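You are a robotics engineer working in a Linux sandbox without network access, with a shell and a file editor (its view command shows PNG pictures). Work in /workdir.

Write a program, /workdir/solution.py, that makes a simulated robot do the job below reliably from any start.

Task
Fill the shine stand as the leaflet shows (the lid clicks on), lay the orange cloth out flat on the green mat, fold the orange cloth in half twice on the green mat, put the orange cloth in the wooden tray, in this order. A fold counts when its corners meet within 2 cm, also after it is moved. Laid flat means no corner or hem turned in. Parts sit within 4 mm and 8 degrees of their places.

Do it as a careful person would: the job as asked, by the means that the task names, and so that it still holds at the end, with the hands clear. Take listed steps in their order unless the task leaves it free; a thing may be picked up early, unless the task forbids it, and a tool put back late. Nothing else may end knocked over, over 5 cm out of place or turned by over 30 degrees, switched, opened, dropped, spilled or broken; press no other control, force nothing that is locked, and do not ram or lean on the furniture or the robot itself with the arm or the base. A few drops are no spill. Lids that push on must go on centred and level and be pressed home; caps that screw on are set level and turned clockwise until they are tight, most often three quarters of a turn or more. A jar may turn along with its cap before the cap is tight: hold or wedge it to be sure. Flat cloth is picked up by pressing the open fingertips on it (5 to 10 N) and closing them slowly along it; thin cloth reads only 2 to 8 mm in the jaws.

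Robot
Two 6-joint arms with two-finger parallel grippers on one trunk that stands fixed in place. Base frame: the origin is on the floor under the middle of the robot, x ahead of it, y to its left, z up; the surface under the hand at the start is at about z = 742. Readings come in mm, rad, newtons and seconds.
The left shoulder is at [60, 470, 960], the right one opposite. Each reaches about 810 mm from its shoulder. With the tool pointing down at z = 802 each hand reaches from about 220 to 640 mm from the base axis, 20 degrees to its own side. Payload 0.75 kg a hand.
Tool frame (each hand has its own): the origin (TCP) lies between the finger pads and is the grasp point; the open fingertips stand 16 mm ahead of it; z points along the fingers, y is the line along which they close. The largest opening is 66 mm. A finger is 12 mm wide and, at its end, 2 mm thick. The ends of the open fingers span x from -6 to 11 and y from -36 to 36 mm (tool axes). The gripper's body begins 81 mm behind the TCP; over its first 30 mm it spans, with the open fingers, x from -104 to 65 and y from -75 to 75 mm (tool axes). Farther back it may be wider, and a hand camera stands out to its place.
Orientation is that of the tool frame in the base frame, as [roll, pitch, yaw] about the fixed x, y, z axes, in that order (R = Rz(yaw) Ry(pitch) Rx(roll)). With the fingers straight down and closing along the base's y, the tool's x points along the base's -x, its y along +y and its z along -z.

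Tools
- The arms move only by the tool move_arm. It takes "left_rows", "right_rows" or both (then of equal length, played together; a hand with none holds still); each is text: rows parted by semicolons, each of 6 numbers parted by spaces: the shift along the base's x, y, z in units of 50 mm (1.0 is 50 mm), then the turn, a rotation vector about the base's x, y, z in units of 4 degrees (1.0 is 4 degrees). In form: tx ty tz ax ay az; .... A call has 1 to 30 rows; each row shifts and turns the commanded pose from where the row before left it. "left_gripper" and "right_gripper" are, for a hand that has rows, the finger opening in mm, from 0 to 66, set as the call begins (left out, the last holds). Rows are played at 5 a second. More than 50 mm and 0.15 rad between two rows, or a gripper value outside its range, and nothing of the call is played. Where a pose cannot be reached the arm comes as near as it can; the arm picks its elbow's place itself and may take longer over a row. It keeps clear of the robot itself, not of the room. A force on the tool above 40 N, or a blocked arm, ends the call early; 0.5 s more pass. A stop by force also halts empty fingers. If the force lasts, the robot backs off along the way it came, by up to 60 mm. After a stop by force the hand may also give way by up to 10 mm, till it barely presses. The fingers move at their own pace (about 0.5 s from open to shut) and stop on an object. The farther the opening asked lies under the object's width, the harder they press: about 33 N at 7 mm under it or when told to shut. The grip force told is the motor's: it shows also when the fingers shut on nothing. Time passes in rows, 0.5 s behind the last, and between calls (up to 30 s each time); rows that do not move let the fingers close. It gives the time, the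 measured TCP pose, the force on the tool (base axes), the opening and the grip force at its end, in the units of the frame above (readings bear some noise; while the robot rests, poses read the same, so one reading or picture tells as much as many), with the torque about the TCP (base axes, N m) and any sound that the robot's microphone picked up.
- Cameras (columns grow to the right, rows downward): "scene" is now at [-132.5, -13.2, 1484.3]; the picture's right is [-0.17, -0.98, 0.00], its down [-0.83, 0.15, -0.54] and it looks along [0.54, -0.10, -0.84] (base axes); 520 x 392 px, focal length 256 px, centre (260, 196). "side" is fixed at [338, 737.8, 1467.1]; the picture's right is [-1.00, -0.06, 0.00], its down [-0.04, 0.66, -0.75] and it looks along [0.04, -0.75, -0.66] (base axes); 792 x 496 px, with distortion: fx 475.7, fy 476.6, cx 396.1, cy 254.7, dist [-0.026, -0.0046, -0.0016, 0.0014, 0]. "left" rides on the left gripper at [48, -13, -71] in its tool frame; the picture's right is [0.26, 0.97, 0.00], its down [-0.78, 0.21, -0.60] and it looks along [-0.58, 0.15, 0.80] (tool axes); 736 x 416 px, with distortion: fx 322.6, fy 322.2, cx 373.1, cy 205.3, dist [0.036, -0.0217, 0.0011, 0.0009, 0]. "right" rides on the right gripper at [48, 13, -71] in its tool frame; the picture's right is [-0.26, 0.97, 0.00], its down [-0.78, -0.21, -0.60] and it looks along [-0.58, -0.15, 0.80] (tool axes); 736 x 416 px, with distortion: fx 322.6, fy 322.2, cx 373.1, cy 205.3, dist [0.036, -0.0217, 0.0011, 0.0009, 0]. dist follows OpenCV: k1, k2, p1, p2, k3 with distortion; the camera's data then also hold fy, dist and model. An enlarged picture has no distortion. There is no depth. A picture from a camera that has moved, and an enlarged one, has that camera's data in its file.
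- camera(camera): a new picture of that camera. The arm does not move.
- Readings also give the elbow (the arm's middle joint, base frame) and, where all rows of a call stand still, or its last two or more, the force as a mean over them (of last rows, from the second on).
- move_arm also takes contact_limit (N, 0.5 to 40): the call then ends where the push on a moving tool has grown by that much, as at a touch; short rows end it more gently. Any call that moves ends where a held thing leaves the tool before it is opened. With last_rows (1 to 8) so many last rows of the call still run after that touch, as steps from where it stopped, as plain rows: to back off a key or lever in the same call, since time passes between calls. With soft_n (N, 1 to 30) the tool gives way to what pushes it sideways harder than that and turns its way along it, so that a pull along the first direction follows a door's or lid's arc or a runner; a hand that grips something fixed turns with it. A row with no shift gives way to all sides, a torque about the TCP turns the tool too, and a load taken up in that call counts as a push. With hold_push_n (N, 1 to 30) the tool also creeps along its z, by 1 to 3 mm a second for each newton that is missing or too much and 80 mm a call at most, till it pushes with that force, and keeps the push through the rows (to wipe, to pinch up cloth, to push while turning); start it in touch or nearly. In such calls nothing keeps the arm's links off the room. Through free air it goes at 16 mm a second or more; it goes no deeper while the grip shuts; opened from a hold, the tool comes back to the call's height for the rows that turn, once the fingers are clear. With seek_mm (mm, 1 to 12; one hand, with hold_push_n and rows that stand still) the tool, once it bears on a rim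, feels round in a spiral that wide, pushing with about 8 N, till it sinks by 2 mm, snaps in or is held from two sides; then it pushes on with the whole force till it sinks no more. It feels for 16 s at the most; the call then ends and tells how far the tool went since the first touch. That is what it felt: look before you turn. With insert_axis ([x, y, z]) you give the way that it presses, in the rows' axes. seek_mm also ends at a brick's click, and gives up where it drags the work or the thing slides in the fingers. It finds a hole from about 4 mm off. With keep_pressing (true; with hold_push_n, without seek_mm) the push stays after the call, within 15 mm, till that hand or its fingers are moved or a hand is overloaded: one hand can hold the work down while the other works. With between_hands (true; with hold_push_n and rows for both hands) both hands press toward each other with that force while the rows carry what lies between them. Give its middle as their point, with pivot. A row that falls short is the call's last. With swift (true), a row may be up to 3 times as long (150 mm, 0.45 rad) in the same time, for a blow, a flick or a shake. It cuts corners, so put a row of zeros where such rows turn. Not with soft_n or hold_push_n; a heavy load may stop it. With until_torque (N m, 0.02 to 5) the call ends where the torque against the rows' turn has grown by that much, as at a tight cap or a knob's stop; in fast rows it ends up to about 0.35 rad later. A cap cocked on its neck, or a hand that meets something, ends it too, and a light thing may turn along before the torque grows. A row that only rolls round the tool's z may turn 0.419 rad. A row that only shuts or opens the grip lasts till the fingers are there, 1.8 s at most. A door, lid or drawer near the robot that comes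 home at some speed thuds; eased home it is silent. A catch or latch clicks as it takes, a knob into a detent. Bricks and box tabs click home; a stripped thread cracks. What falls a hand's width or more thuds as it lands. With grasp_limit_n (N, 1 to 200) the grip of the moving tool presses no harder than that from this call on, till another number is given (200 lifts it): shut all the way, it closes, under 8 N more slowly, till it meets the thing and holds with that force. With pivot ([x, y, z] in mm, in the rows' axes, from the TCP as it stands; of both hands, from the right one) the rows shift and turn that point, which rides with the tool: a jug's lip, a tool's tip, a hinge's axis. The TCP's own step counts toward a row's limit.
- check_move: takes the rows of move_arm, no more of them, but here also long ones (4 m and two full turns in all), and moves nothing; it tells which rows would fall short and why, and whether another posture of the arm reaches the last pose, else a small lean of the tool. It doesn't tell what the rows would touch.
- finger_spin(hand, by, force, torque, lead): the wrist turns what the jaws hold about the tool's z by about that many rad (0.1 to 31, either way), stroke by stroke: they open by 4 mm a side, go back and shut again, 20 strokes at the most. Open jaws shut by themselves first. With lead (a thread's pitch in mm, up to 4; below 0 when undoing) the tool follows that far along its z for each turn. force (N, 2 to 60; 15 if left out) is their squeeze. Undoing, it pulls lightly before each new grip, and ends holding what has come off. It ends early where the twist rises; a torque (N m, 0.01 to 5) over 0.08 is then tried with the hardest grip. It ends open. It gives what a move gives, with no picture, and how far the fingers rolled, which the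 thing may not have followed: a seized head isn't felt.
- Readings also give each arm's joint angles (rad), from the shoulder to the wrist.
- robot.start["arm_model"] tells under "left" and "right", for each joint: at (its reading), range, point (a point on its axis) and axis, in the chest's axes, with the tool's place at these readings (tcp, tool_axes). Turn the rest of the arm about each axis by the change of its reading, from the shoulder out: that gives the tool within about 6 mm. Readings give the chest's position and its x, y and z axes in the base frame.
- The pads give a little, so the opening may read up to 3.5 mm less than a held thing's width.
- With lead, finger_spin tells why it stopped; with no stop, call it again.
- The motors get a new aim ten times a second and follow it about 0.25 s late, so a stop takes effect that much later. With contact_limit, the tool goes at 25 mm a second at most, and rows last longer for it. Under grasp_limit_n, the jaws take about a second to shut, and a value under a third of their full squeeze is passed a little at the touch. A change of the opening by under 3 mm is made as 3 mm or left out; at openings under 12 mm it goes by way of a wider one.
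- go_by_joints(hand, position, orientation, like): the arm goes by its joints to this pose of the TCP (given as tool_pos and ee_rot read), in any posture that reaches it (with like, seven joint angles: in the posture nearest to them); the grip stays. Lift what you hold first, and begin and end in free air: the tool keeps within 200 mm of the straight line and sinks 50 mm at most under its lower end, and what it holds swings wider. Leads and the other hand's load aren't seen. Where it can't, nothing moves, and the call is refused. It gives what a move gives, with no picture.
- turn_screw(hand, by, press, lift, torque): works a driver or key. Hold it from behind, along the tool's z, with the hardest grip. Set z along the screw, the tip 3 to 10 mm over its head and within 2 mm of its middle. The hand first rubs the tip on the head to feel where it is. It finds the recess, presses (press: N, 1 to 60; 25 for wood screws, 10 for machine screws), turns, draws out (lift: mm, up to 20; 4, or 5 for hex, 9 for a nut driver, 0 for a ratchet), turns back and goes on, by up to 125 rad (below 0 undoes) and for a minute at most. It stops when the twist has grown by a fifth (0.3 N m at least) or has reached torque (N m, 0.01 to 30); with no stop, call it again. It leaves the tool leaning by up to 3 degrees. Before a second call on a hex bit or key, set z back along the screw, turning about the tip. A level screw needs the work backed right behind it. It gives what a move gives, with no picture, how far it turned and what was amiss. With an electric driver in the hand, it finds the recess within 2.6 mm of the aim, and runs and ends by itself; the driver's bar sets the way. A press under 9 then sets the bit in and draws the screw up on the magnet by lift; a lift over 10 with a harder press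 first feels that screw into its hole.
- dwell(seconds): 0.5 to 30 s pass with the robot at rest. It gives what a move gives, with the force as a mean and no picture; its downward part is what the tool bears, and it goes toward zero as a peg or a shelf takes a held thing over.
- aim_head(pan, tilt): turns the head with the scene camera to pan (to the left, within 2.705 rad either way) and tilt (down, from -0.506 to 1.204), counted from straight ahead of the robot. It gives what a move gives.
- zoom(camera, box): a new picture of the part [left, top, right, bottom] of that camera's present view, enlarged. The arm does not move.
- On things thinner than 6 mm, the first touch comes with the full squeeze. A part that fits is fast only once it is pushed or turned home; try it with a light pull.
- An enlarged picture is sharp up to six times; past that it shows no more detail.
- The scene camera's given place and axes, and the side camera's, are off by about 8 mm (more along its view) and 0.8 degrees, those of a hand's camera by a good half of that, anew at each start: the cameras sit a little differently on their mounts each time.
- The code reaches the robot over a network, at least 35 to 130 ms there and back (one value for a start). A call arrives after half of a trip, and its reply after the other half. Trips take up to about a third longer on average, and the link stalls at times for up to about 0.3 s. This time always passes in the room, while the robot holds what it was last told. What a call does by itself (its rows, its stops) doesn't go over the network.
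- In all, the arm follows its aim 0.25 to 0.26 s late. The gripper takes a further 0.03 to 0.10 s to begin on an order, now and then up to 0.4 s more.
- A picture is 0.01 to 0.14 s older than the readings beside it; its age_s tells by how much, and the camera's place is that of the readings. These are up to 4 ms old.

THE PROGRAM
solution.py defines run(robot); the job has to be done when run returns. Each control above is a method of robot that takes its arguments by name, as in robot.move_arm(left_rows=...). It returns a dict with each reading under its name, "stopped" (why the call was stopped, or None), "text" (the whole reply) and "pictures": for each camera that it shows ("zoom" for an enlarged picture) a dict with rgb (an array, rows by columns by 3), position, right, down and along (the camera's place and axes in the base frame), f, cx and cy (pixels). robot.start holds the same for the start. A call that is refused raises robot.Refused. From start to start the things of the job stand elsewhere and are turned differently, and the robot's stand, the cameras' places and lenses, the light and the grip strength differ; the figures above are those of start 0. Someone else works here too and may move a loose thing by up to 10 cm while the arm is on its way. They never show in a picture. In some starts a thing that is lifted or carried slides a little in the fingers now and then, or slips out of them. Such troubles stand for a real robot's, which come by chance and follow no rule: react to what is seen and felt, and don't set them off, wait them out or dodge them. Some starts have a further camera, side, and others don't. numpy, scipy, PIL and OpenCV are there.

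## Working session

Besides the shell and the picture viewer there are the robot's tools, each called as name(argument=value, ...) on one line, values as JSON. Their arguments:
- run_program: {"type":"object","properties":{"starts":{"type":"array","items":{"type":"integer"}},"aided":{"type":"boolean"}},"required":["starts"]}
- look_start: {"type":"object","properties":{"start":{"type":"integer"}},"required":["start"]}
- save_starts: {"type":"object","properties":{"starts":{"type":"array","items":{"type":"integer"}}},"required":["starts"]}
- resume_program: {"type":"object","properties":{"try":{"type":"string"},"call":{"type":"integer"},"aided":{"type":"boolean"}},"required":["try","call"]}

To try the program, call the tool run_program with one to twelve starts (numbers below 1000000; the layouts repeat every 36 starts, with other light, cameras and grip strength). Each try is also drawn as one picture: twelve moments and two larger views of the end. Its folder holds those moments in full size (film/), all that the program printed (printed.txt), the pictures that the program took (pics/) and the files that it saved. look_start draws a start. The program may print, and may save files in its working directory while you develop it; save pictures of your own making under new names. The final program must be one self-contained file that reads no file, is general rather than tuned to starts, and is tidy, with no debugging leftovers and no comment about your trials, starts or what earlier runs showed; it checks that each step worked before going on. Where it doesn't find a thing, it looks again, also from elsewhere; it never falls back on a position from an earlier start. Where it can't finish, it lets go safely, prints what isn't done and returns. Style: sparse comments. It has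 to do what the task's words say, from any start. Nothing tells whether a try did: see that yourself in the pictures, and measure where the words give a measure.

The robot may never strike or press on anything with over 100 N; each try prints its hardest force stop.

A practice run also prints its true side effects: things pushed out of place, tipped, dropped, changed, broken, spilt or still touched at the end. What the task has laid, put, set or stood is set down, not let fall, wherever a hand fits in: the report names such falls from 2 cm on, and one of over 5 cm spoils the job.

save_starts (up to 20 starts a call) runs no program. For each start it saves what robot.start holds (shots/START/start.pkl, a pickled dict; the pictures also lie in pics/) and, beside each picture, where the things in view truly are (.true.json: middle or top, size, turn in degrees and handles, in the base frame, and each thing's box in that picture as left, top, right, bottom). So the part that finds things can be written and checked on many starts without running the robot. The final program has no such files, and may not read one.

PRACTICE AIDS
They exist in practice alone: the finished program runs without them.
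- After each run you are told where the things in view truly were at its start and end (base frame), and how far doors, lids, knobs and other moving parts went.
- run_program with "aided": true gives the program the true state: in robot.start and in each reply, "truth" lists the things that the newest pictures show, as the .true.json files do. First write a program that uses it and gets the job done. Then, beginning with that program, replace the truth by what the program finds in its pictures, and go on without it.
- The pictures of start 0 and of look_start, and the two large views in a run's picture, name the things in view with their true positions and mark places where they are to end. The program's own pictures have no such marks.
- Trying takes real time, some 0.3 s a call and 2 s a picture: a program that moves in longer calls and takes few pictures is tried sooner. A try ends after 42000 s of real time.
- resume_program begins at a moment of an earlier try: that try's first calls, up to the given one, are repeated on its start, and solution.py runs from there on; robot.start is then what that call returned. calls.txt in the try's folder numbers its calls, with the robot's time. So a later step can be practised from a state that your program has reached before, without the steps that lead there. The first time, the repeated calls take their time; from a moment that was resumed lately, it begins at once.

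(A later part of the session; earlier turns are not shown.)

```bash
cd /workdir && cat src/cloth.py && cat src/exp8.py && cat src/devlib.py
```

```text
from devlib import *
from calib import *
from clothvis import *
from things import *
from pair import *

# ---------------------------------------------------------------- handling the cloth

BITE, INSET = 36.0, 16.0  # how much cloth a pinch takes up, and how far from a corner it is made
ONE_LAYER, TWO_LAYERS = 1.2, 1.2  # least jaw readings
P = dict(dy=-16, turn=-1, over=3, roll1=35, near=20, far=20, over2=-10, dy2=0, roll2=30, bite2=36, z2=6, turn2=0, depth=352, sweep=0, roll=-5, force=7, rows=2, o3=30, roll3=-8, force3=4, sweep3=0)  # DEV


class Mishap(Trouble):
    """Something that a new attempt may put right."""


def hem_frame(a, b):
    """The frame between two points, with a on its +y side."""
    return Pose(at_height((a + b) / 2, MAT_Z), rot_z(heading(a - b) - np.pi / 2))


class Hem:
    """An edge of the cloth between the two hands; the x of its frames points into the cloth."""

    def __init__(self, rig, arms, span):
        self.rig, self.arms, self.span = rig, arms, span

    def at(self, frame, x, z, roll=0.0, wider=0.0):
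        half = (self.span + wider) / 2
        return hands_at(self.arms, frame, [[x, half, z], [x, -half, z]], np.radians(roll))

    def go(self, *stations, **options):
        if not self.rig.move({arm: [station[arm] for station in stations] for arm in self.arms}, **options):
            raise Mishap("a move with the cloth was cut short")

    def carry(self, frame, *places, **options):
        self.go(*(self.at(frame, *place) for place in places), **options)
        if min(arm.opening for arm in self.arms) < ONE_LAYER:
            raise Mishap("the cloth slipped out of the fingers")

    def trail(self, frame, hang, until):
        """Brushes the hanging end along the mat, so that it cannot tuck under, and lays the cloth after it."""
        self.carry(frame, (-85, hang + 40), step=30, rest=5)
        self.carry(frame, (-85, hang + 24), (33, hang - 25), (until + 8, hang - until + until / 14), step=25, rest=2)

    def fold_over(self, frame, half, roll, height):
        """Brings the hem back to the frame's origin and lets it unfurl there."""
        radius = half - 40
        self.carry(frame, (BITE + 0.62 * radius, 0.8 * radius), (BITE + 0.32 * radius, 0.56 * radius, roll / 2),
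                   (BITE + 0.1 * radius, 0.3 * radius + 4, roll), step=18)
        last = (BITE - 8, height + 1 + 22 * np.sin(np.radians(roll)), roll)
        self.carry(frame, last, step=8)
        st(self.rig, 'over')  # DEV
        self.go(self.at(frame, *last), grip=44)
        self.go({arm: arm.aim.shifted(-35 * arm.aim.R[:, 2]) for arm in self.arms}, step=12)
        self.leave(frame, 40)

    def leave(self, frame, x):
        self.go(self.at(frame, x, 70), self.at(frame, x, 150, wider=60), step=25)
        self.rig.park()


class Folding:
    def __init__(self, rig, mat):
        self.rig, self.mat = rig, mat
        self.left, self.right = rig.arms

    def see(self, point=None, radius=330):
        return see_cloth(self.rig, self.mat, point, radius)

    def pinch(self, shape, grips, least, force=7.0, sweep=0.0):
        """Pinches the cloth, unless it has been moved, and lifts it a little."""
        rig = self.rig

        def to(rise, shift=0.0, **options):
            return rig.move({arm: [grip.shifted(rise * UP + shift)] for arm, grip in grips.items()}, **options)

        if not to(16):
            raise Mishap("the way to the cloth was blocked")
        rig.settle({arm: grip.shifted(14 * UP) for arm, grip in grips.items()}, 2.0, 2)
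        if not shape.still_in(rig.head_view(shape.centre, 260), self.mat):
            raise Mishap("the cloth was moved")
        done = (to(0, step=5, free=False) and to(0, rows=2, push=-force * UP)
                and to(0, sweep, rows=2, push=-force * UP, grip=0, grasp_limit_n=200) and to(33, sweep, step=15))
        st(rig, 'lift', *grips)  # DEV
        if not done or min(arm.opening for arm in grips) < least:
            raise Mishap("the pinch missed")

    def take_hem(self, shape, arms, a, b, least, bite=BITE, z=1.5, roll=0.0, sweep=0.0):
        """Pinches across the edge at a and b, with one finger of each hand beside the cloth."""
        frame, hem, x = hem_frame(a, b), Hem(self.rig, arms, norm(a - b)), bite / 2 - 2
        hem.go(hem.at(frame, x, 150, wider=60), hem.at(frame, x, 70, wider=10), grip=bite + 4)
        self.pinch(shape, hem.at(frame, x, z, roll), least, sweep=sweep * frame.R[:, 0])
        hem.span -= 3
        return frame, hem

    def spread(self, shape):
        """Lifts the cloth by its two near corners and lays it down from the far end."""
        rig, mat = self.rig, self.mat
        corners = [corner for corner in shape.corners if corner.angle < 2 and corner.bluntness < 5]
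        pairs = [(a, b) for a in corners for b in corners if 230 < (b.index - a.index) % len(shape.edge) < 340]
        pair = min(pairs, key=lambda pair: pair[0].p[0] + pair[1].p[0] - pair[0].p[1] + pair[1].p[1])
        grips = {}
        for arm, corner, side in zip(rig.arms, pair, (1, -1)):
            frame = Pose(corner.p, rot_z(corner.inward + side * np.pi / 4))
            grips[arm] = hand_at(arm, frame, [BITE / 2 - 2, -side * INSET, 1.5], side)
        rig.move({arm: [grip.shifted(110 * UP)] for arm, grip in grips.items()}, grip=BITE + 4)
        self.pinch(shape, grips, ONE_LAYER)
        hem = Hem(rig, rig.arms, CLOTH_WIDTH - 2 * INSET - 4)
        frame = mat @ Pose([max(-222, 237 - mat.p[0]), np.clip(-160 - mat.p[1], -60, 48), 0])
        start = frame @ Pose([0, 12, 0])
        aside = start.local(self.left.shoulder) - [0, hem.span / 2, 0]
        far = min(392, aside[0] + np.sqrt(794 ** 2 - aside[1] ** 2))
        hem.carry(start, (170, 200), (230, 350), (far, 346), step=30, rest=7)
        hem.go(hem.at(start, far, 329), hem.at(start, far - 60, 274), hem.at(frame, 66, 40), step=25)
        hem.carry(frame, (41, 12), step=20)
        hem.carry(frame, (BITE, 1.5), rows=2, free=False)
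        hem.go(hem.at(frame, BITE, 1.5), push=-3 * UP)
        hem.go(hem.at(frame, 12, 1.5), grip=44, rows=2, push=-3 * UP)
        hem.leave(frame, 12)
        return self.see()

    def fold_once(self, shape):
        """Lifts the near hem, lays the far one down in front, and brings the near one back onto it."""
        left, right = (corner.p for corner in shape.extremes()[:2])
        inset = INSET * unit(left - right)
        frame, hem = self.take_hem(shape, self.rig.arms, left - inset, right + inset, ONE_LAYER)
        hem.carry(frame, (110, 170), (130, 300), (120, 352), step=30)
        place = Pose([392, min(-170, self.mat.p[1] - 5), MAT_Z], self.mat.R)
        hem.trail(place, CLOTH_LENGTH - BITE, CLOTH_LENGTH / 2)
        laid = self.see(place.p, 200)
        ends = [laid.corner_toward(place, (-1, side)).p for side in (1, -1)]
        note(self, 'lay1', laid, place, ends)  # DEV
        hem.fold_over(hem_frame(*ends) @ Pose([-P['over'], P['dy'], 0], rot_z(np.radians(P['turn']))), CLOTH_LENGTH / 2, P['roll1'], 3)
        return self.see(place.apply([40, 0, 0]), 200)

    def fold_again(self, shape):
        """The same across, with both layers of the left end."""
        corners = [corner.p for corner in shape.extremes()]
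        spine = hem_frame(corners[3], corners[2])
        depth = -spine.local(corners[0])[0]
        shorter = np.clip(P['depth'] - depth, depth - 20, depth)
        a, b = (shape.edge_at(spine, x) for x in (-P['far'], P['near'] - shorter))
        log('depth %.0f' % depth, 'true', spine.local(true_corners(self))[[0, 3], 0])  # DEV
        frame, hem = self.take_hem(shape, (self.right, self.left), a, b, TWO_LAYERS, P['bite2'], 2.5, P['roll'], P['sweep'])
        hem.carry(frame, (50, 75), step=20, rest=2)
        log('RESULT grip r%.1f l%.1f' % (self.right.opening, self.left.opening)); note(self, 'up', self.see(frame.apply([40, 0, 30]), 140), frame)  # DEV
        sidesnap(self.rig, 'side', frame.apply([40, 0, 40]), 130)  # DEV
        hem.carry(frame, (80, 140), (100, 250), (100, 300), step=25)
        place = Pose([388, min(10, self.mat.p[1] + 190), MAT_Z], rot_z(np.radians(-110))) @ Pose([45, 87, 0])
        hang, half = CLOTH_WIDTH - P['bite2'], CLOTH_WIDTH / 2
        hem.trail(place, hang, half - 45)
        laid = self.see(place.apply([-20, -60, 0]), 150)
        end = laid.corner_toward(place, (-1, -1)).p
        note(self, 'lay2', laid, place, [end])  # DEV
        hem.carry(place, (half + 8, hang - half + 12), step=25)
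        near = place.local(laid.edge[norm(laid.edge - end) < 30]).min(0)
        held = frame.local(shape.edge[norm(shape.edge - corners[0]) < 30]).min(0)
        goal = place @ Pose([near[0] - P['over2'], near[1] + P['dy2'], 0], rot_z(np.radians(P['turn2']))) @ Pose([0, -held[1], 0])
        hem.fold_over(goal, half, P['roll2'], P['z2'])
        self.goal = place @ Pose(at_height(near, 0))  # DEV
        return self.see(goal.apply([70, 0, 0]), 140)

    def find_tray(self):
        for radius in (260, 420):
            middle = self.mat.apply([0, -350, 0])
            pose, support = TRAY.search(self.rig.head_view(middle, radius), middle, (radius, radius))
            log('tray', round(support, 2), pose and self.mat.local(pose.p))  # DEV
            if support > TRAY.enough:
                return Pose(pose.p + 5 * UP, rot_z(np.pi / 2 + wrap(pose.yaw, np.pi)))
        raise Trouble("the wooden tray was not found")

    def stow(self, shape):
        """Draws the folded cloth into the tray by the middle of its last fold."""
        rig, arm = self.rig, self.right
        tray = self.find_tray()
        box = shape.box()[0]
        spine = Pose(shape.edge_at(box @ Pose(np.zeros(3), rot_z(np.pi)), 0), box.R @ rot_z(np.pi / 2))

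        def at(frame, x, z, roll=0.0):
            return finger_pose(frame, frame.apply([x, 0, z]), -1, 0, np.radians(roll))

        x = P['o3'] / 2 - 4
        rig.move({arm: [at(spine, x, 120), at(spine, x, 50, P['roll3'])]}, grip=P['o3'])
        self.pinch(shape, {arm: at(spine, x, 4, P['roll3'])}, TWO_LAYERS, P['force3'], P['sweep3'] * spine.R[:, 0])
        rig.move({arm: [at(spine, -25, 48), at(tray, 165, 48), at(tray, 90, 48), at(tray, 0, 40), at(tray, -62, 22, 15),
                        at(tray, -68, 14, 30)]}, step=15)
        rig.move({arm: [arm.aim]}, grip=30)
        rig.move({arm: [arm.aim.shifted(-80 * arm.aim.R[:, 2])]}, step=15)
        rig.park(arm)
        snap(rig, 'tray', tray.p, 170)  # DEV
from cloth import *
rad=np.radians
def again(f,step,s):
    for k in range(3):
        try: return step(s)
        except Mishap as e:
            log('TROUBLE',step.__name__,e)
            if 'pinch' not in str(e) and 'moved' not in str(e): raise
            f.rig.move({a:[a.aim.shifted(-UP*15*(a.opening<15))] for a in f.rig.arms},step=10)
            f.rig.move({a:[a.aim.shifted(UP*110)] for a in f.rig.arms},grip=40,step=15); f.rig.park(); s=f.see()
    raise Trouble('gave up')
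def first(robot):
    rig,mat=begin(robot); f=Folding(rig,mat)
    s=again(f,f.spread,f.see()); note(f,'flat',s,mat); log('RESULT flat',rig.robot.truth['orange cloth']['lies_open']); checkpoint(rig,mat,'flat')
    s=again(f,f.fold_once,s); note(f,'fold1',s,mat); log('RESULT f1',spread(true_corners(f),1)); checkpoint(rig,mat,'fold1')
    return f,s
def crease(f,s,inset=9,ys=(-102,0,80),force=8):
    rig,R=f.rig,f.right; c=[k.p for k in s.extremes()]; S=hem_frame(c[3],c[2])@Pose([0,0,0],rot_z(-np.pi/2))
    for y in ys:
        a,b=s.edge_at(S,-y+33),s.edge_at(S,-y-33); F=Pose((a+b)/2,rot_z(heading(a-b)))
        at=lambda z:hand_at(R,F,[0,-inset,3],1).shifted(UP*z)
        rig.move({R:[at(max(30,min(100,R.aim.p[2]-765))),at(18)]},grip=66); rig.move({R:[at(0)]},step=6,free=False); rig.move({R:[at(0)]},rows=2,push=-UP*force); rig.move({R:[at(30)]},step=15)
    rig.move({R:[at(120)]}); rig.park(R); s=f.see(s.centre,200); note(f,'crease',s,f.mat); log('RESULT crease',spread(true_corners(f),1),rig.robot.truth['orange cloth']['top_z']); return s
def take2(f,shape):
    corners=[c.p for c in shape.extremes()]; spine=hem_frame(corners[3],corners[2]); depth=-spine.local(corners[0])[0]
    shorter=np.clip(P['depth']-depth,depth-20,depth); a,b=(shape.edge_at(spine,x) for x in (-P['far'],P['near']-shorter))
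    frame,hem=f.take_hem(shape,(f.right,f.left),a,b,1.2,P['bite2'],2.5,P['roll'],P['sweep']); log('RESULT grip r%.1f l%.1f'%(f.right.opening,f.left.opening))
    return frame,hem,frame.local(shape.edge[norm(shape.edge-corners[0])<30]).min(0)
def pairs(f,F,tag,p=None):
    snap(f.rig,tag,F.apply([-20,-30,0]) if p is None else p,170); q=F.local(true_corners(f)); log('PAIR',tag,'NR-FR',I(q[2]-q[1]),'NR',I(q[2]),'NL-FL',I(q[3]-q[0]))
def combs(f,s):
    frame,hem,_=take2(f,s); hem.carry(frame,(80,140),(100,250),(100,300),step=25)
    G=Pose([388,10,MAT_Z],rot_z(rad(-100)))@Pose([45,87,0]); h=254
    def A(x,z,y=0,t=0): w=np.sqrt(hem.span**2-t*t)/2; return hands_at(hem.arms,G,[[x,y+w,z-t/2],[x,y-w,z+t/2]])
    V=dict(std=[(-85,h+24),(33,h-25),(108,h-93)],long=[(-130,h+10),(-70,h-14),(110,h-25),(160,h-75)],
           fromfar=[(-85,h+24,70),(33,h-25),(108,h-93,-20)],fromnear=[(-85,h+24,-30),(33,h-25,40),(108,h-93,60)],
           nearup=[(-85,h+24,0,24),(33,h-25,0,24),(108,h-93)],neardown=[(-85,h+24,0,-24),(33,h-25,0,-24),(108,h-93)],
           deep=[(-130,h+24),(-40,h-25),(40,h-100),(160,h-100)],back=[(140,h+24),(22,h-25),(-53,h-93)],std2=[(-85,h+24),(33,h-25),(108,h-93)])
    for k,(name,v) in enumerate(V.items()):
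        if k: hem.go(A(20,h+20),step=25)
        hem.go(A(v[0][0],h+44,*v[0][2:]),step=30,rest=5)
        if k in(0,4): pairs(f,G,'hang%d'%k); sidesnap(f.rig,'side%d'%k,G.apply([-85,0,130]),260)
        hem.go(*[A(*p) for p in v],step=25,rest=1); pairs(f,G,name)
def tr(f,G,tag,side=True):
    snap(f.rig,tag,G.apply([-30,20,0]),120); c=true_corners(f); log('TR',tag,spread(c,2),I(G.local(c)))
    if side: sidesnap(f.rig,'s'+tag,G.apply([-30,40,10]),110)
def flip2(f,s,how='stroke',x0=-32,h=21):
    rig=f.rig; frame,hem,held=take2(f,s)
    xf=frame.local([frame.p[0],min(-110,f.mat.p[1]+28),MAT_Z])[0]; r=103; T=110; xh=xf-254+.43*T
    hem.carry(frame,(20,60),(xh+30,.8*T),(xh,T),(xf-36-r,T),step=20,rest=2)
    laid=f.see(frame.apply([xf-30,0,0]),160); end=laid.corner_toward(frame,(1,-1)).p; q=frame.local(laid.edge[norm(laid.edge-end)<30])
    C=frame@Pose([q[:,0].max(),q[:,1].min(),0]); G=C@Pose([-5,-held[1],0]); note(f,'apex',laid,C)
    hem.carry(G,(x0-.6*r,.8*T),(x0-.3*r,.56*T),(x0-.09*r,.3*T+4),(x0,h),step=15); st(rig,'over'); tr(f,C,'over')
    if how=='stroke':
        hem.go(hem.at(G,x0,h),grip=26); hem.go(hem.at(G,18,h),step=10)
    elif how=='pin':
        hem.go(hem.at(G,x0,6),step=8,free=False); hem.go(hem.at(G,x0,6),push=-3*UP); hem.go(hem.at(G,x0+22,6),rows=2,grip=44,push=-3*UP); tr(f,C,'pinned')
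        hem.go(hem.at(G,x0+22,h-2),hem.at(G,25,h-2),step=10)
    hem.go({a:a.aim.shifted(UP*40) for a in hem.arms},step=15); tr(f,C,'free')
    hem.go(hem.at(G,-36,45),grip=0); hem.go(hem.at(G,-36,20),hem.at(G,-36,6),step=8,free=False); hem.go(hem.at(G,-36,6),push=-2*UP)
    hem.go(hem.at(G,-19,6),rows=2,grip=34,push=-2*UP); tr(f,C,'ironed')
    hem.go({a:a.aim.shifted(UP*40) for a in hem.arms},step=15); hem.leave(G,-19); tr(f,C,'fold2'); checkpoint(rig,f.mat,'fold2')
    return f.see(G.apply([-70,0,0]),140)
import os,pickle,time,sys
from core import *
np.set_printoptions(precision=1,suppress=True,linewidth=190)
class Proxy:
    "records every call, for offline work"
    def __init__(s,robot): s._r=robot; s.start=robot.start; s.Refused=robot.Refused; s.calls=[]; s.truth={t['name']:t for t in robot.start.get('truth',[])}
    def __getattr__(s,n):
        f=getattr(s._r,n)
        def g(**k):
            try: r=f(**k)
            except s.Refused as e: log('REFUSED',len(s.calls),n,e); raise
            s.calls.append((n,k,r))
            if r.get('pictures'): s.truth.update({t['name']:t for t in r.get('truth',[])})
            if r['stopped']: log('STOPPED',len(s.calls),r['stopped'])
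            if not r.get('pictures'):
                for l in r['text'].split('\n'):
                    if not l.startswith(('t:','left_','right_','left joints','right joints','chest','head pan','stops so far')) and l.strip() and l!=r['stopped']: log('TEXT',len(s.calls),l[:200])
            return r
        return g
_f=None
def log(*a,**k):
    global _f
    if _f is None: _f=open('log.txt','w')
    print(*a,file=_f,flush=True,**k)
def save_state(rig,name,**extra):
    r=rig.robot; rig.robot=None
    pickle.dump((rig,extra),open(name+'.pkl','wb')); rig.robot=r; log('state',name,'at call',len(r.calls))
def load_state(robot,path):
    rig,extra=pickle.load(open(path,'rb')); rig.robot=robot; rig.snaps=0; return rig,extra
def cloth_truth(rig,mat,tag=''):
    v=rig.head_view(mat.p-[25,0,0],310); t=rig.robot.truth['orange cloth']; c=np.array(t['own_corners'])
    log(tag,len(rig.robot.calls),'cloth',(c-at_height(mat.p,0)).astype(int).tolist(),t['lies_open'],t['top_z'],'sides',norm(c-np.roll(c,-1,0)))
    return c
def peek(rig,p,r=150):
    if 'side' not in SIDE: return
    v=SIDE['side']; c=v.project(p); h=r*v.scale(p)*np.array([1,.63])
    rig.robot.zoom(camera='side',box=[float(x) for x in np.r_[c-h,c+h]])
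SIDE={}
def side_init(rig):
    try: SIDE['side']=View(rig.robot.camera(camera='side')['pictures']['side'])
    except Exception as e: log('no side',e)
S6=[1,1,1,57,57,57]
def st(rig,tag,*arms):
    log(tag,len(rig.robot.calls),*['%s %.1f %.1f %.1f F%d %d %d o%.1f'%(a.side[0],*a.aim.twist_to(a.pose)[:3],*a.force.round(),a.opening) for a in arms or rig.arms])
def begin(robot):
    from calib import find_mat,calibrate_hands
    robot=Proxy(robot); rig=Rig(robot); path='/workdir/cache/%d.pkl'%start_no()
    if os.path.exists(path):
        old,ex=pickle.load(open(path,'rb')); mat,tm=ex['mat'],ex['true_mat']; rig.head=old.head
        for a,b in zip(rig.arms,old.arms): a.calibration=b.calibration; a.lead=b.lead
        for arm in rig.arms: rig.jump(arm,arm.home)
        rig.take(robot.aim_head(pan=-0.06,tilt=0.88)); rig.take(robot.dwell(seconds=.5))
        from calib import fit_grid
        rig.head=rig.head.placed(fit_grid(rig.head_view(mat.p-[25,0,0],310),mat,(8,4,2))[0].pose)
    else:
        for arm in rig.arms: rig.jump(arm,arm.home)
        mat=find_mat(rig); tm=np.array(robot.truth['green mat']['top'])
        calibrate_hands(rig,mat); rig.park(); save_state(rig,'cal',mat=mat,true_mat=tm)
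    from calib import recentre
    mat=recentre(rig,mat); side_init(rig); TM.append(tm)
    return rig,mat
TM=[]
def resume(robot,path):
    rig,ex=load_state(Proxy(robot),'/workdir/runs/'+path+'.pkl'); TM.append(ex['true_mat']); side_init(rig); return rig,ex['mat']
def checkpoint(rig,mat,name): save_state(rig,name,mat=mat,true_mat=TM[0])
def start_no(): return int(os.getcwd().split('start')[-1].split('_')[0])
def ctruth(rig,tag=''):
    t=rig.robot.truth.get('orange cloth')
    if not t or not TM: return
    c=np.array(t['own_corners'])-TM[0]
    log(tag,len(rig.robot.calls),'TRUE',c.astype(int).tolist(),t['lies_open'],t['top_z'],'sides',norm(c-np.roll(c,-1,0)))
    return c
NAMES={'wax tin':'small wax tin','tin lid':'blue tin lid','bottle':'white lotion bottle','dauber':'dauber','brush':'red shine brush'}
def ptruth(rig,mat,kind,pose):
    t=rig.robot.truth.get(NAMES[kind.name])
    if not t or not TM: return ''
    return 'TRUE %.1f %.1f %.1f t%d'%(*(mat.apply(np.array(t['centre'])-TM[0])-pose.apply([0,0,kind.height/2])),t['tilt'])
KEPT=[]
def keep(name,*a):
    KEPT.append(name); pickle.dump(a,open('k%02d %s.pkl'%(len(KEPT),name),'wb'))

_play=Rig.play
def _checked(self,paths,**k):
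    from clear import hand_points,Solid
    from scipy.spatial import cKDTree
    P=hand_points(40); B=Solid(Pose([-120,0,0]),(300,700),0,870); n=len(next(iter(paths.values()))); gap=body=999
    for i in list(range(0,n,2))+[n-1]:
        a,b=[(paths[x][i] if x in paths else x.aim).apply(P) for x in self.arms]
        gap=min(gap,cKDTree(a).query(b[::2],distance_upper_bound=60)[0].min()); body=min(body,B.distance(a).min(),B.distance(b).min())
    if gap<15 or body<5: log('TEXT close',len(self.robot.calls),'gap %.0f body %.0f'%(gap,body))
    return _play(self,paths,**k)
Rig.play=_checked
def spread(c,n):
    if c is None: return ''
    d=c[:,None]-c[None]
    if n==1: d=np.array([c[3]-c[0],c[2]-c[1]])
    return 'xy %.0f 3d %.0f'%(norm(d[...,:2]).max(),norm(d).max())+(' %s'%d.astype(int).tolist() if n==1 else '')
def snap(rig,name,point,radius):
    v=rig.head_view(point,radius); cv2.imwrite('v_%s.png'%name,v.rgb[...,::-1]); return v
def sidesnap(rig,name,p,r):
    if 'side' not in SIDE: return
    v=SIDE['side']; c=v.project(p); h=r*v.scale(p)*np.array([1,.63])
    cv2.imwrite('v_%s.png'%name,rig.robot.zoom(camera='side',box=[float(x) for x in np.r_[c-h,c+h]])['pictures']['zoom']['rgb'][...,::-1])

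def true_corners(f): return f.mat.apply(np.array(f.rig.robot.truth['orange cloth']['own_corners'])-TM[0])
def I(v): return str(np.round(v).astype(int).tolist()).replace(' ','')
def note(f,name,shape,F,pts=()):
    cv2.imwrite('v_%s.png'%name,shape.view.rgb[...,::-1]); c=true_corners(f); keep(name,shape.view,f.mat,F,c)
    log('NOTE',name,'FL,FR,NR,NL',I(F.local(c)),'seen',I(F.local(pts)[:,:2]) if len(pts) else '')
```

```bash
cd /workdir && cat src/pair.py && cat src/clothvis.py
```

```text
from core import *
from clear import *

# ---------------------------------------------------------------- two hands on one hem

TILTS, ROLLS = np.radians(np.arange(-78, 79, 2.0)), np.radians(np.arange(-78, 79, 2.0))


def lean_costs(arm, tip, frame, roll, level):
    """For each tilt along the hem, the cost of the best lean across it with which the arm reaches tip."""
    tilts, rolls = np.meshgrid(TILTS, ROLLS, indexing="ij")
    back = np.stack([np.cos(tilts) * np.sin(rolls), np.sin(tilts), np.cos(tilts) * np.cos(rolls)], -1) @ frame.R.T
    excess = arm.overreach(tip + (HAND + FINGERTIP[2]) * back, -back)
    cost = tilts ** 2 + (25 if level else 1) * (rolls - roll) ** 2 + 10 * excess
    return cost.min(1), ROLLS[cost.argmin(1)]


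def finger_pose(frame, tip, side, tilt, roll):
    """The tool with its fingertips at tip, closing along the frame's x, its bracket toward side * y."""
    axes = frame.R @ rot_y(roll) @ rot([-tilt, 0, 0]) @ rot_z(side * np.pi / 2) @ TOOL_DOWN
    return Pose(tip - axes @ FINGERTIP + 6 * abs(axes[2, 0]) * UP, axes)


def hand_at(arm, frame, spot, side, roll=0.0):
    tip = frame.apply(spot)
    costs, rolls = lean_costs(arm, tip, frame, roll, tip[2] < MAT_Z + 30)
    return finger_pose(frame, tip, side, TILTS[costs.argmin()], rolls[costs.argmin()])


def hands_at(arms, frame, spots, roll=0.0):
    """Poses for the hands on the frame's +y and -y side, leaning no more than reach and room ask."""
    tips = frame.apply(spots)
    height = tips[:, 2].min() - MAT_Z
    (first, rolls_a), (second, rolls_b) = (lean_costs(arm, tip, frame, roll, height < 30) for arm, tip in zip(arms, tips))
    a, b = np.meshgrid(TILTS, TILTS, indexing="ij")
    room = norm(tips[0] - tips[1]) * np.cos((a + b) / 2) + np.where(a > b, 90, 220) * (a - b) - 146
    grazing = np.maximum(np.maximum(a, -b) - 0.55 - height / 150, 0)
    i, j = np.unravel_index((first[:, None] + second + 0.02 * np.maximum(-room, 0) + 50 * grazing).argmin(), a.shape)
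    return {arms[0]: finger_pose(frame, tips[0], 1, TILTS[i], rolls_a[i]),
            arms[1]: finger_pose(frame, tips[1], -1, TILTS[j], rolls_b[j])}
from core import *
from calib import *

# ---------------------------------------------------------------- seeing the cloth

CLOTH_WIDTH, CLOTH_LENGTH = 290.0, 350.0


def chroma(rgb):
    logs = np.log(blur(rgb, 0.8) + 8)
    return logs[..., :2] - logs[..., 1:]


def cloth_mask(view, mat):
    """Orange on the mat, and where it goes on past the mat's edge."""
    pixels = np.stack(np.meshgrid(*map(np.arange, view.size)), -1)
    beyond = np.abs(mat.local(view.on_level(pixels, MAT_Z))[..., :2]).max(-1) - MAT_HALF
    tint = chroma(view.rgb)
    red, light = tint[..., 0], blur(view.rgb[..., 0], 0.8)
    sure = cv2.erode(largest_blob((beyond < -4) & (red > 0.2) & (tint[..., 1] > 0.25)), disc(3)) > 0
    if sure.sum() < 200:
        return None
    cloth, bright = np.median(red[sure]), np.median(light[sure])
    rim = (beyond > 4) & (beyond < 14) & (light > 0.4 * bright)
    wood = np.percentile(red[rim], 40) if rim.any() else 0.4 * cloth
    green = (beyond < -4) & (red < -0.2)
    dull = np.median(light[green]) if green.any() else 0.3 * bright
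    on_mat = (beyond < -1.5) & (red > 0.08) & ((light > (bright + dull) / 2) | (red > 0.6 * cloth))
    off_mat = (beyond < 90) & (red > 0.3 * wood + 0.7 * cloth) & (light > 0.75 * bright)
    mask = cv2.morphologyEx((on_mat | off_mat).astype(np.uint8), cv2.MORPH_OPEN, disc(1))
    labels = cv2.connectedComponents(mask)[1]
    return ndimage.binary_fill_holes(labels == np.bincount(labels[sure & (mask > 0)]).argmax())


def even_outline(view, mask, z):
    """The mask's outline at height z, anticlockwise, a point to the millimetre."""
    points = view.on_level(ndimage.gaussian_filter1d(outline(mask), 0.8, axis=0, mode="wrap"), z)
    if cv2.contourArea(points[:, :2].astype(np.float32), True) < 0:
        points = points[::-1]
    points = np.r_[points, points[:1]]
    run = np.r_[0, np.cumsum(norm(np.diff(points, axis=0)))]
    return np.stack([np.interp(np.arange(0, run[-1]), run, column) for column in points.T], -1)


class Corner:
    """A corner of an outline, from straight lines fitted to either side of it."""

    def __init__(self, edge, index, span=32):
        self.index = index
        lines = []
        for side in (-1, 1):
            points = edge[(index + side * np.arange(6, span)) % len(edge), :2]
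            direction = np.linalg.svd(points - points.mean(0))[2][0]
            lines.append((points.mean(0), direction * np.sign(direction @ (points[-1] - points[0]))))
        (a, u), (b, v) = lines
        self.angle = np.arccos(np.clip(u @ v, -1, 1))
        self.inward = heading(u + v)
        meet = a + u * np.linalg.lstsq(np.c_[u, -v], b - a, rcond=None)[0][0]
        self.p = at_height(meet if norm(meet - edge[index, :2]) < 7 else edge[index], MAT_Z)
        self.bluntness = norm(meet - edge[index, :2])


class ClothShape:
    def __init__(self, view, mask, z=MAT_Z + 2):
        self.view, self.mask = view, mask
        self.edge = edge = even_outline(view, mask, z)
        flat = edge[:, :2].astype(np.float32)
        self.area = cv2.contourArea(flat)
        moments = cv2.moments(flat)
        self.centre = np.array([moments["m10"] / moments["m00"], moments["m01"] / moments["m00"], MAT_Z])
        before, after = unit(edge - np.roll(edge, 16, 0)), unit(np.roll(edge, -16, 0) - edge)
        turn = np.arctan2(np.cross(before, after)[:, 2], (before * after).sum(1))
        sharp = (turn == ndimage.maximum_filter1d(turn, 31, mode="wrap")) & (turn > 0.8)
        self.corners = [Corner(edge, index) for index in np.flatnonzero(sharp)]

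    def box(self):
        """The smallest box round the cloth: its pose, turned least from the base's axes, and its sides."""
        centre, size, angle = cv2.minAreaRect(self.edge[:, :2].astype(np.float32))
        yaw = wrap(np.radians(angle), np.pi / 2)
        swapped = abs(np.sin(np.radians(angle) - yaw)) > 0.5
        return Pose(at_height(centre, MAT_Z), rot_z(yaw)), np.array(size[::-1] if swapped else size)

    def corner_toward(self, frame, way):
        return Corner(self.edge, (frame.local(self.edge)[:, :2] @ way).argmax())

    def extremes(self):
        """The outermost corners: near left, near right, far right, far left."""
        return [self.corner_toward(self.box()[0], way) for way in ((-1, 1), (-1, -1), (1, -1), (1, 1))]

    def edge_at(self, frame, x):
        """The outline's point at x on the frame's +y side."""
        local = frame.local(self.edge)
        return at_height(frame.apply([x, (local[:, 1] - 9 * np.maximum(np.abs(local[:, 0] - x) - 5, 0)).max(), 0]), MAT_Z)

    def still_in(self, view, mat):
        """Whether a new picture, in which the arms may hide much, has the outline in the same place."""
        outward = np.cross(unit(np.roll(self.edge, -6, 0) - np.roll(self.edge, 6, 0)), UP)
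        points = np.array([self.edge - 4 * outward, self.edge + 4 * outward])
        points = points[:, np.abs(mat.local(points[1])[:, :2]).max(1) < MAT_HALF - 3]
        red = sample(chroma(view.rgb), view.project(points))[..., 0] * [[1], [-1]]
        log('still', (red > 0.25).sum(), (red < -0.25).sum())  # DEV
        return (red < -0.25).sum() < 25 + 0.05 * (red > 0.25).sum()


def see_cloth(rig, mat, point=None, radius=330):
    for _ in range(2):
        view = rig.head_view(mat.p - [25, 0, 0] if point is None else point, radius)
        mask = cloth_mask(view, mat)
        if mask is not None:
            return ClothShape(view, mask)
        point, radius = None, 450
    raise Trouble("the cloth was not found on the mat")
```

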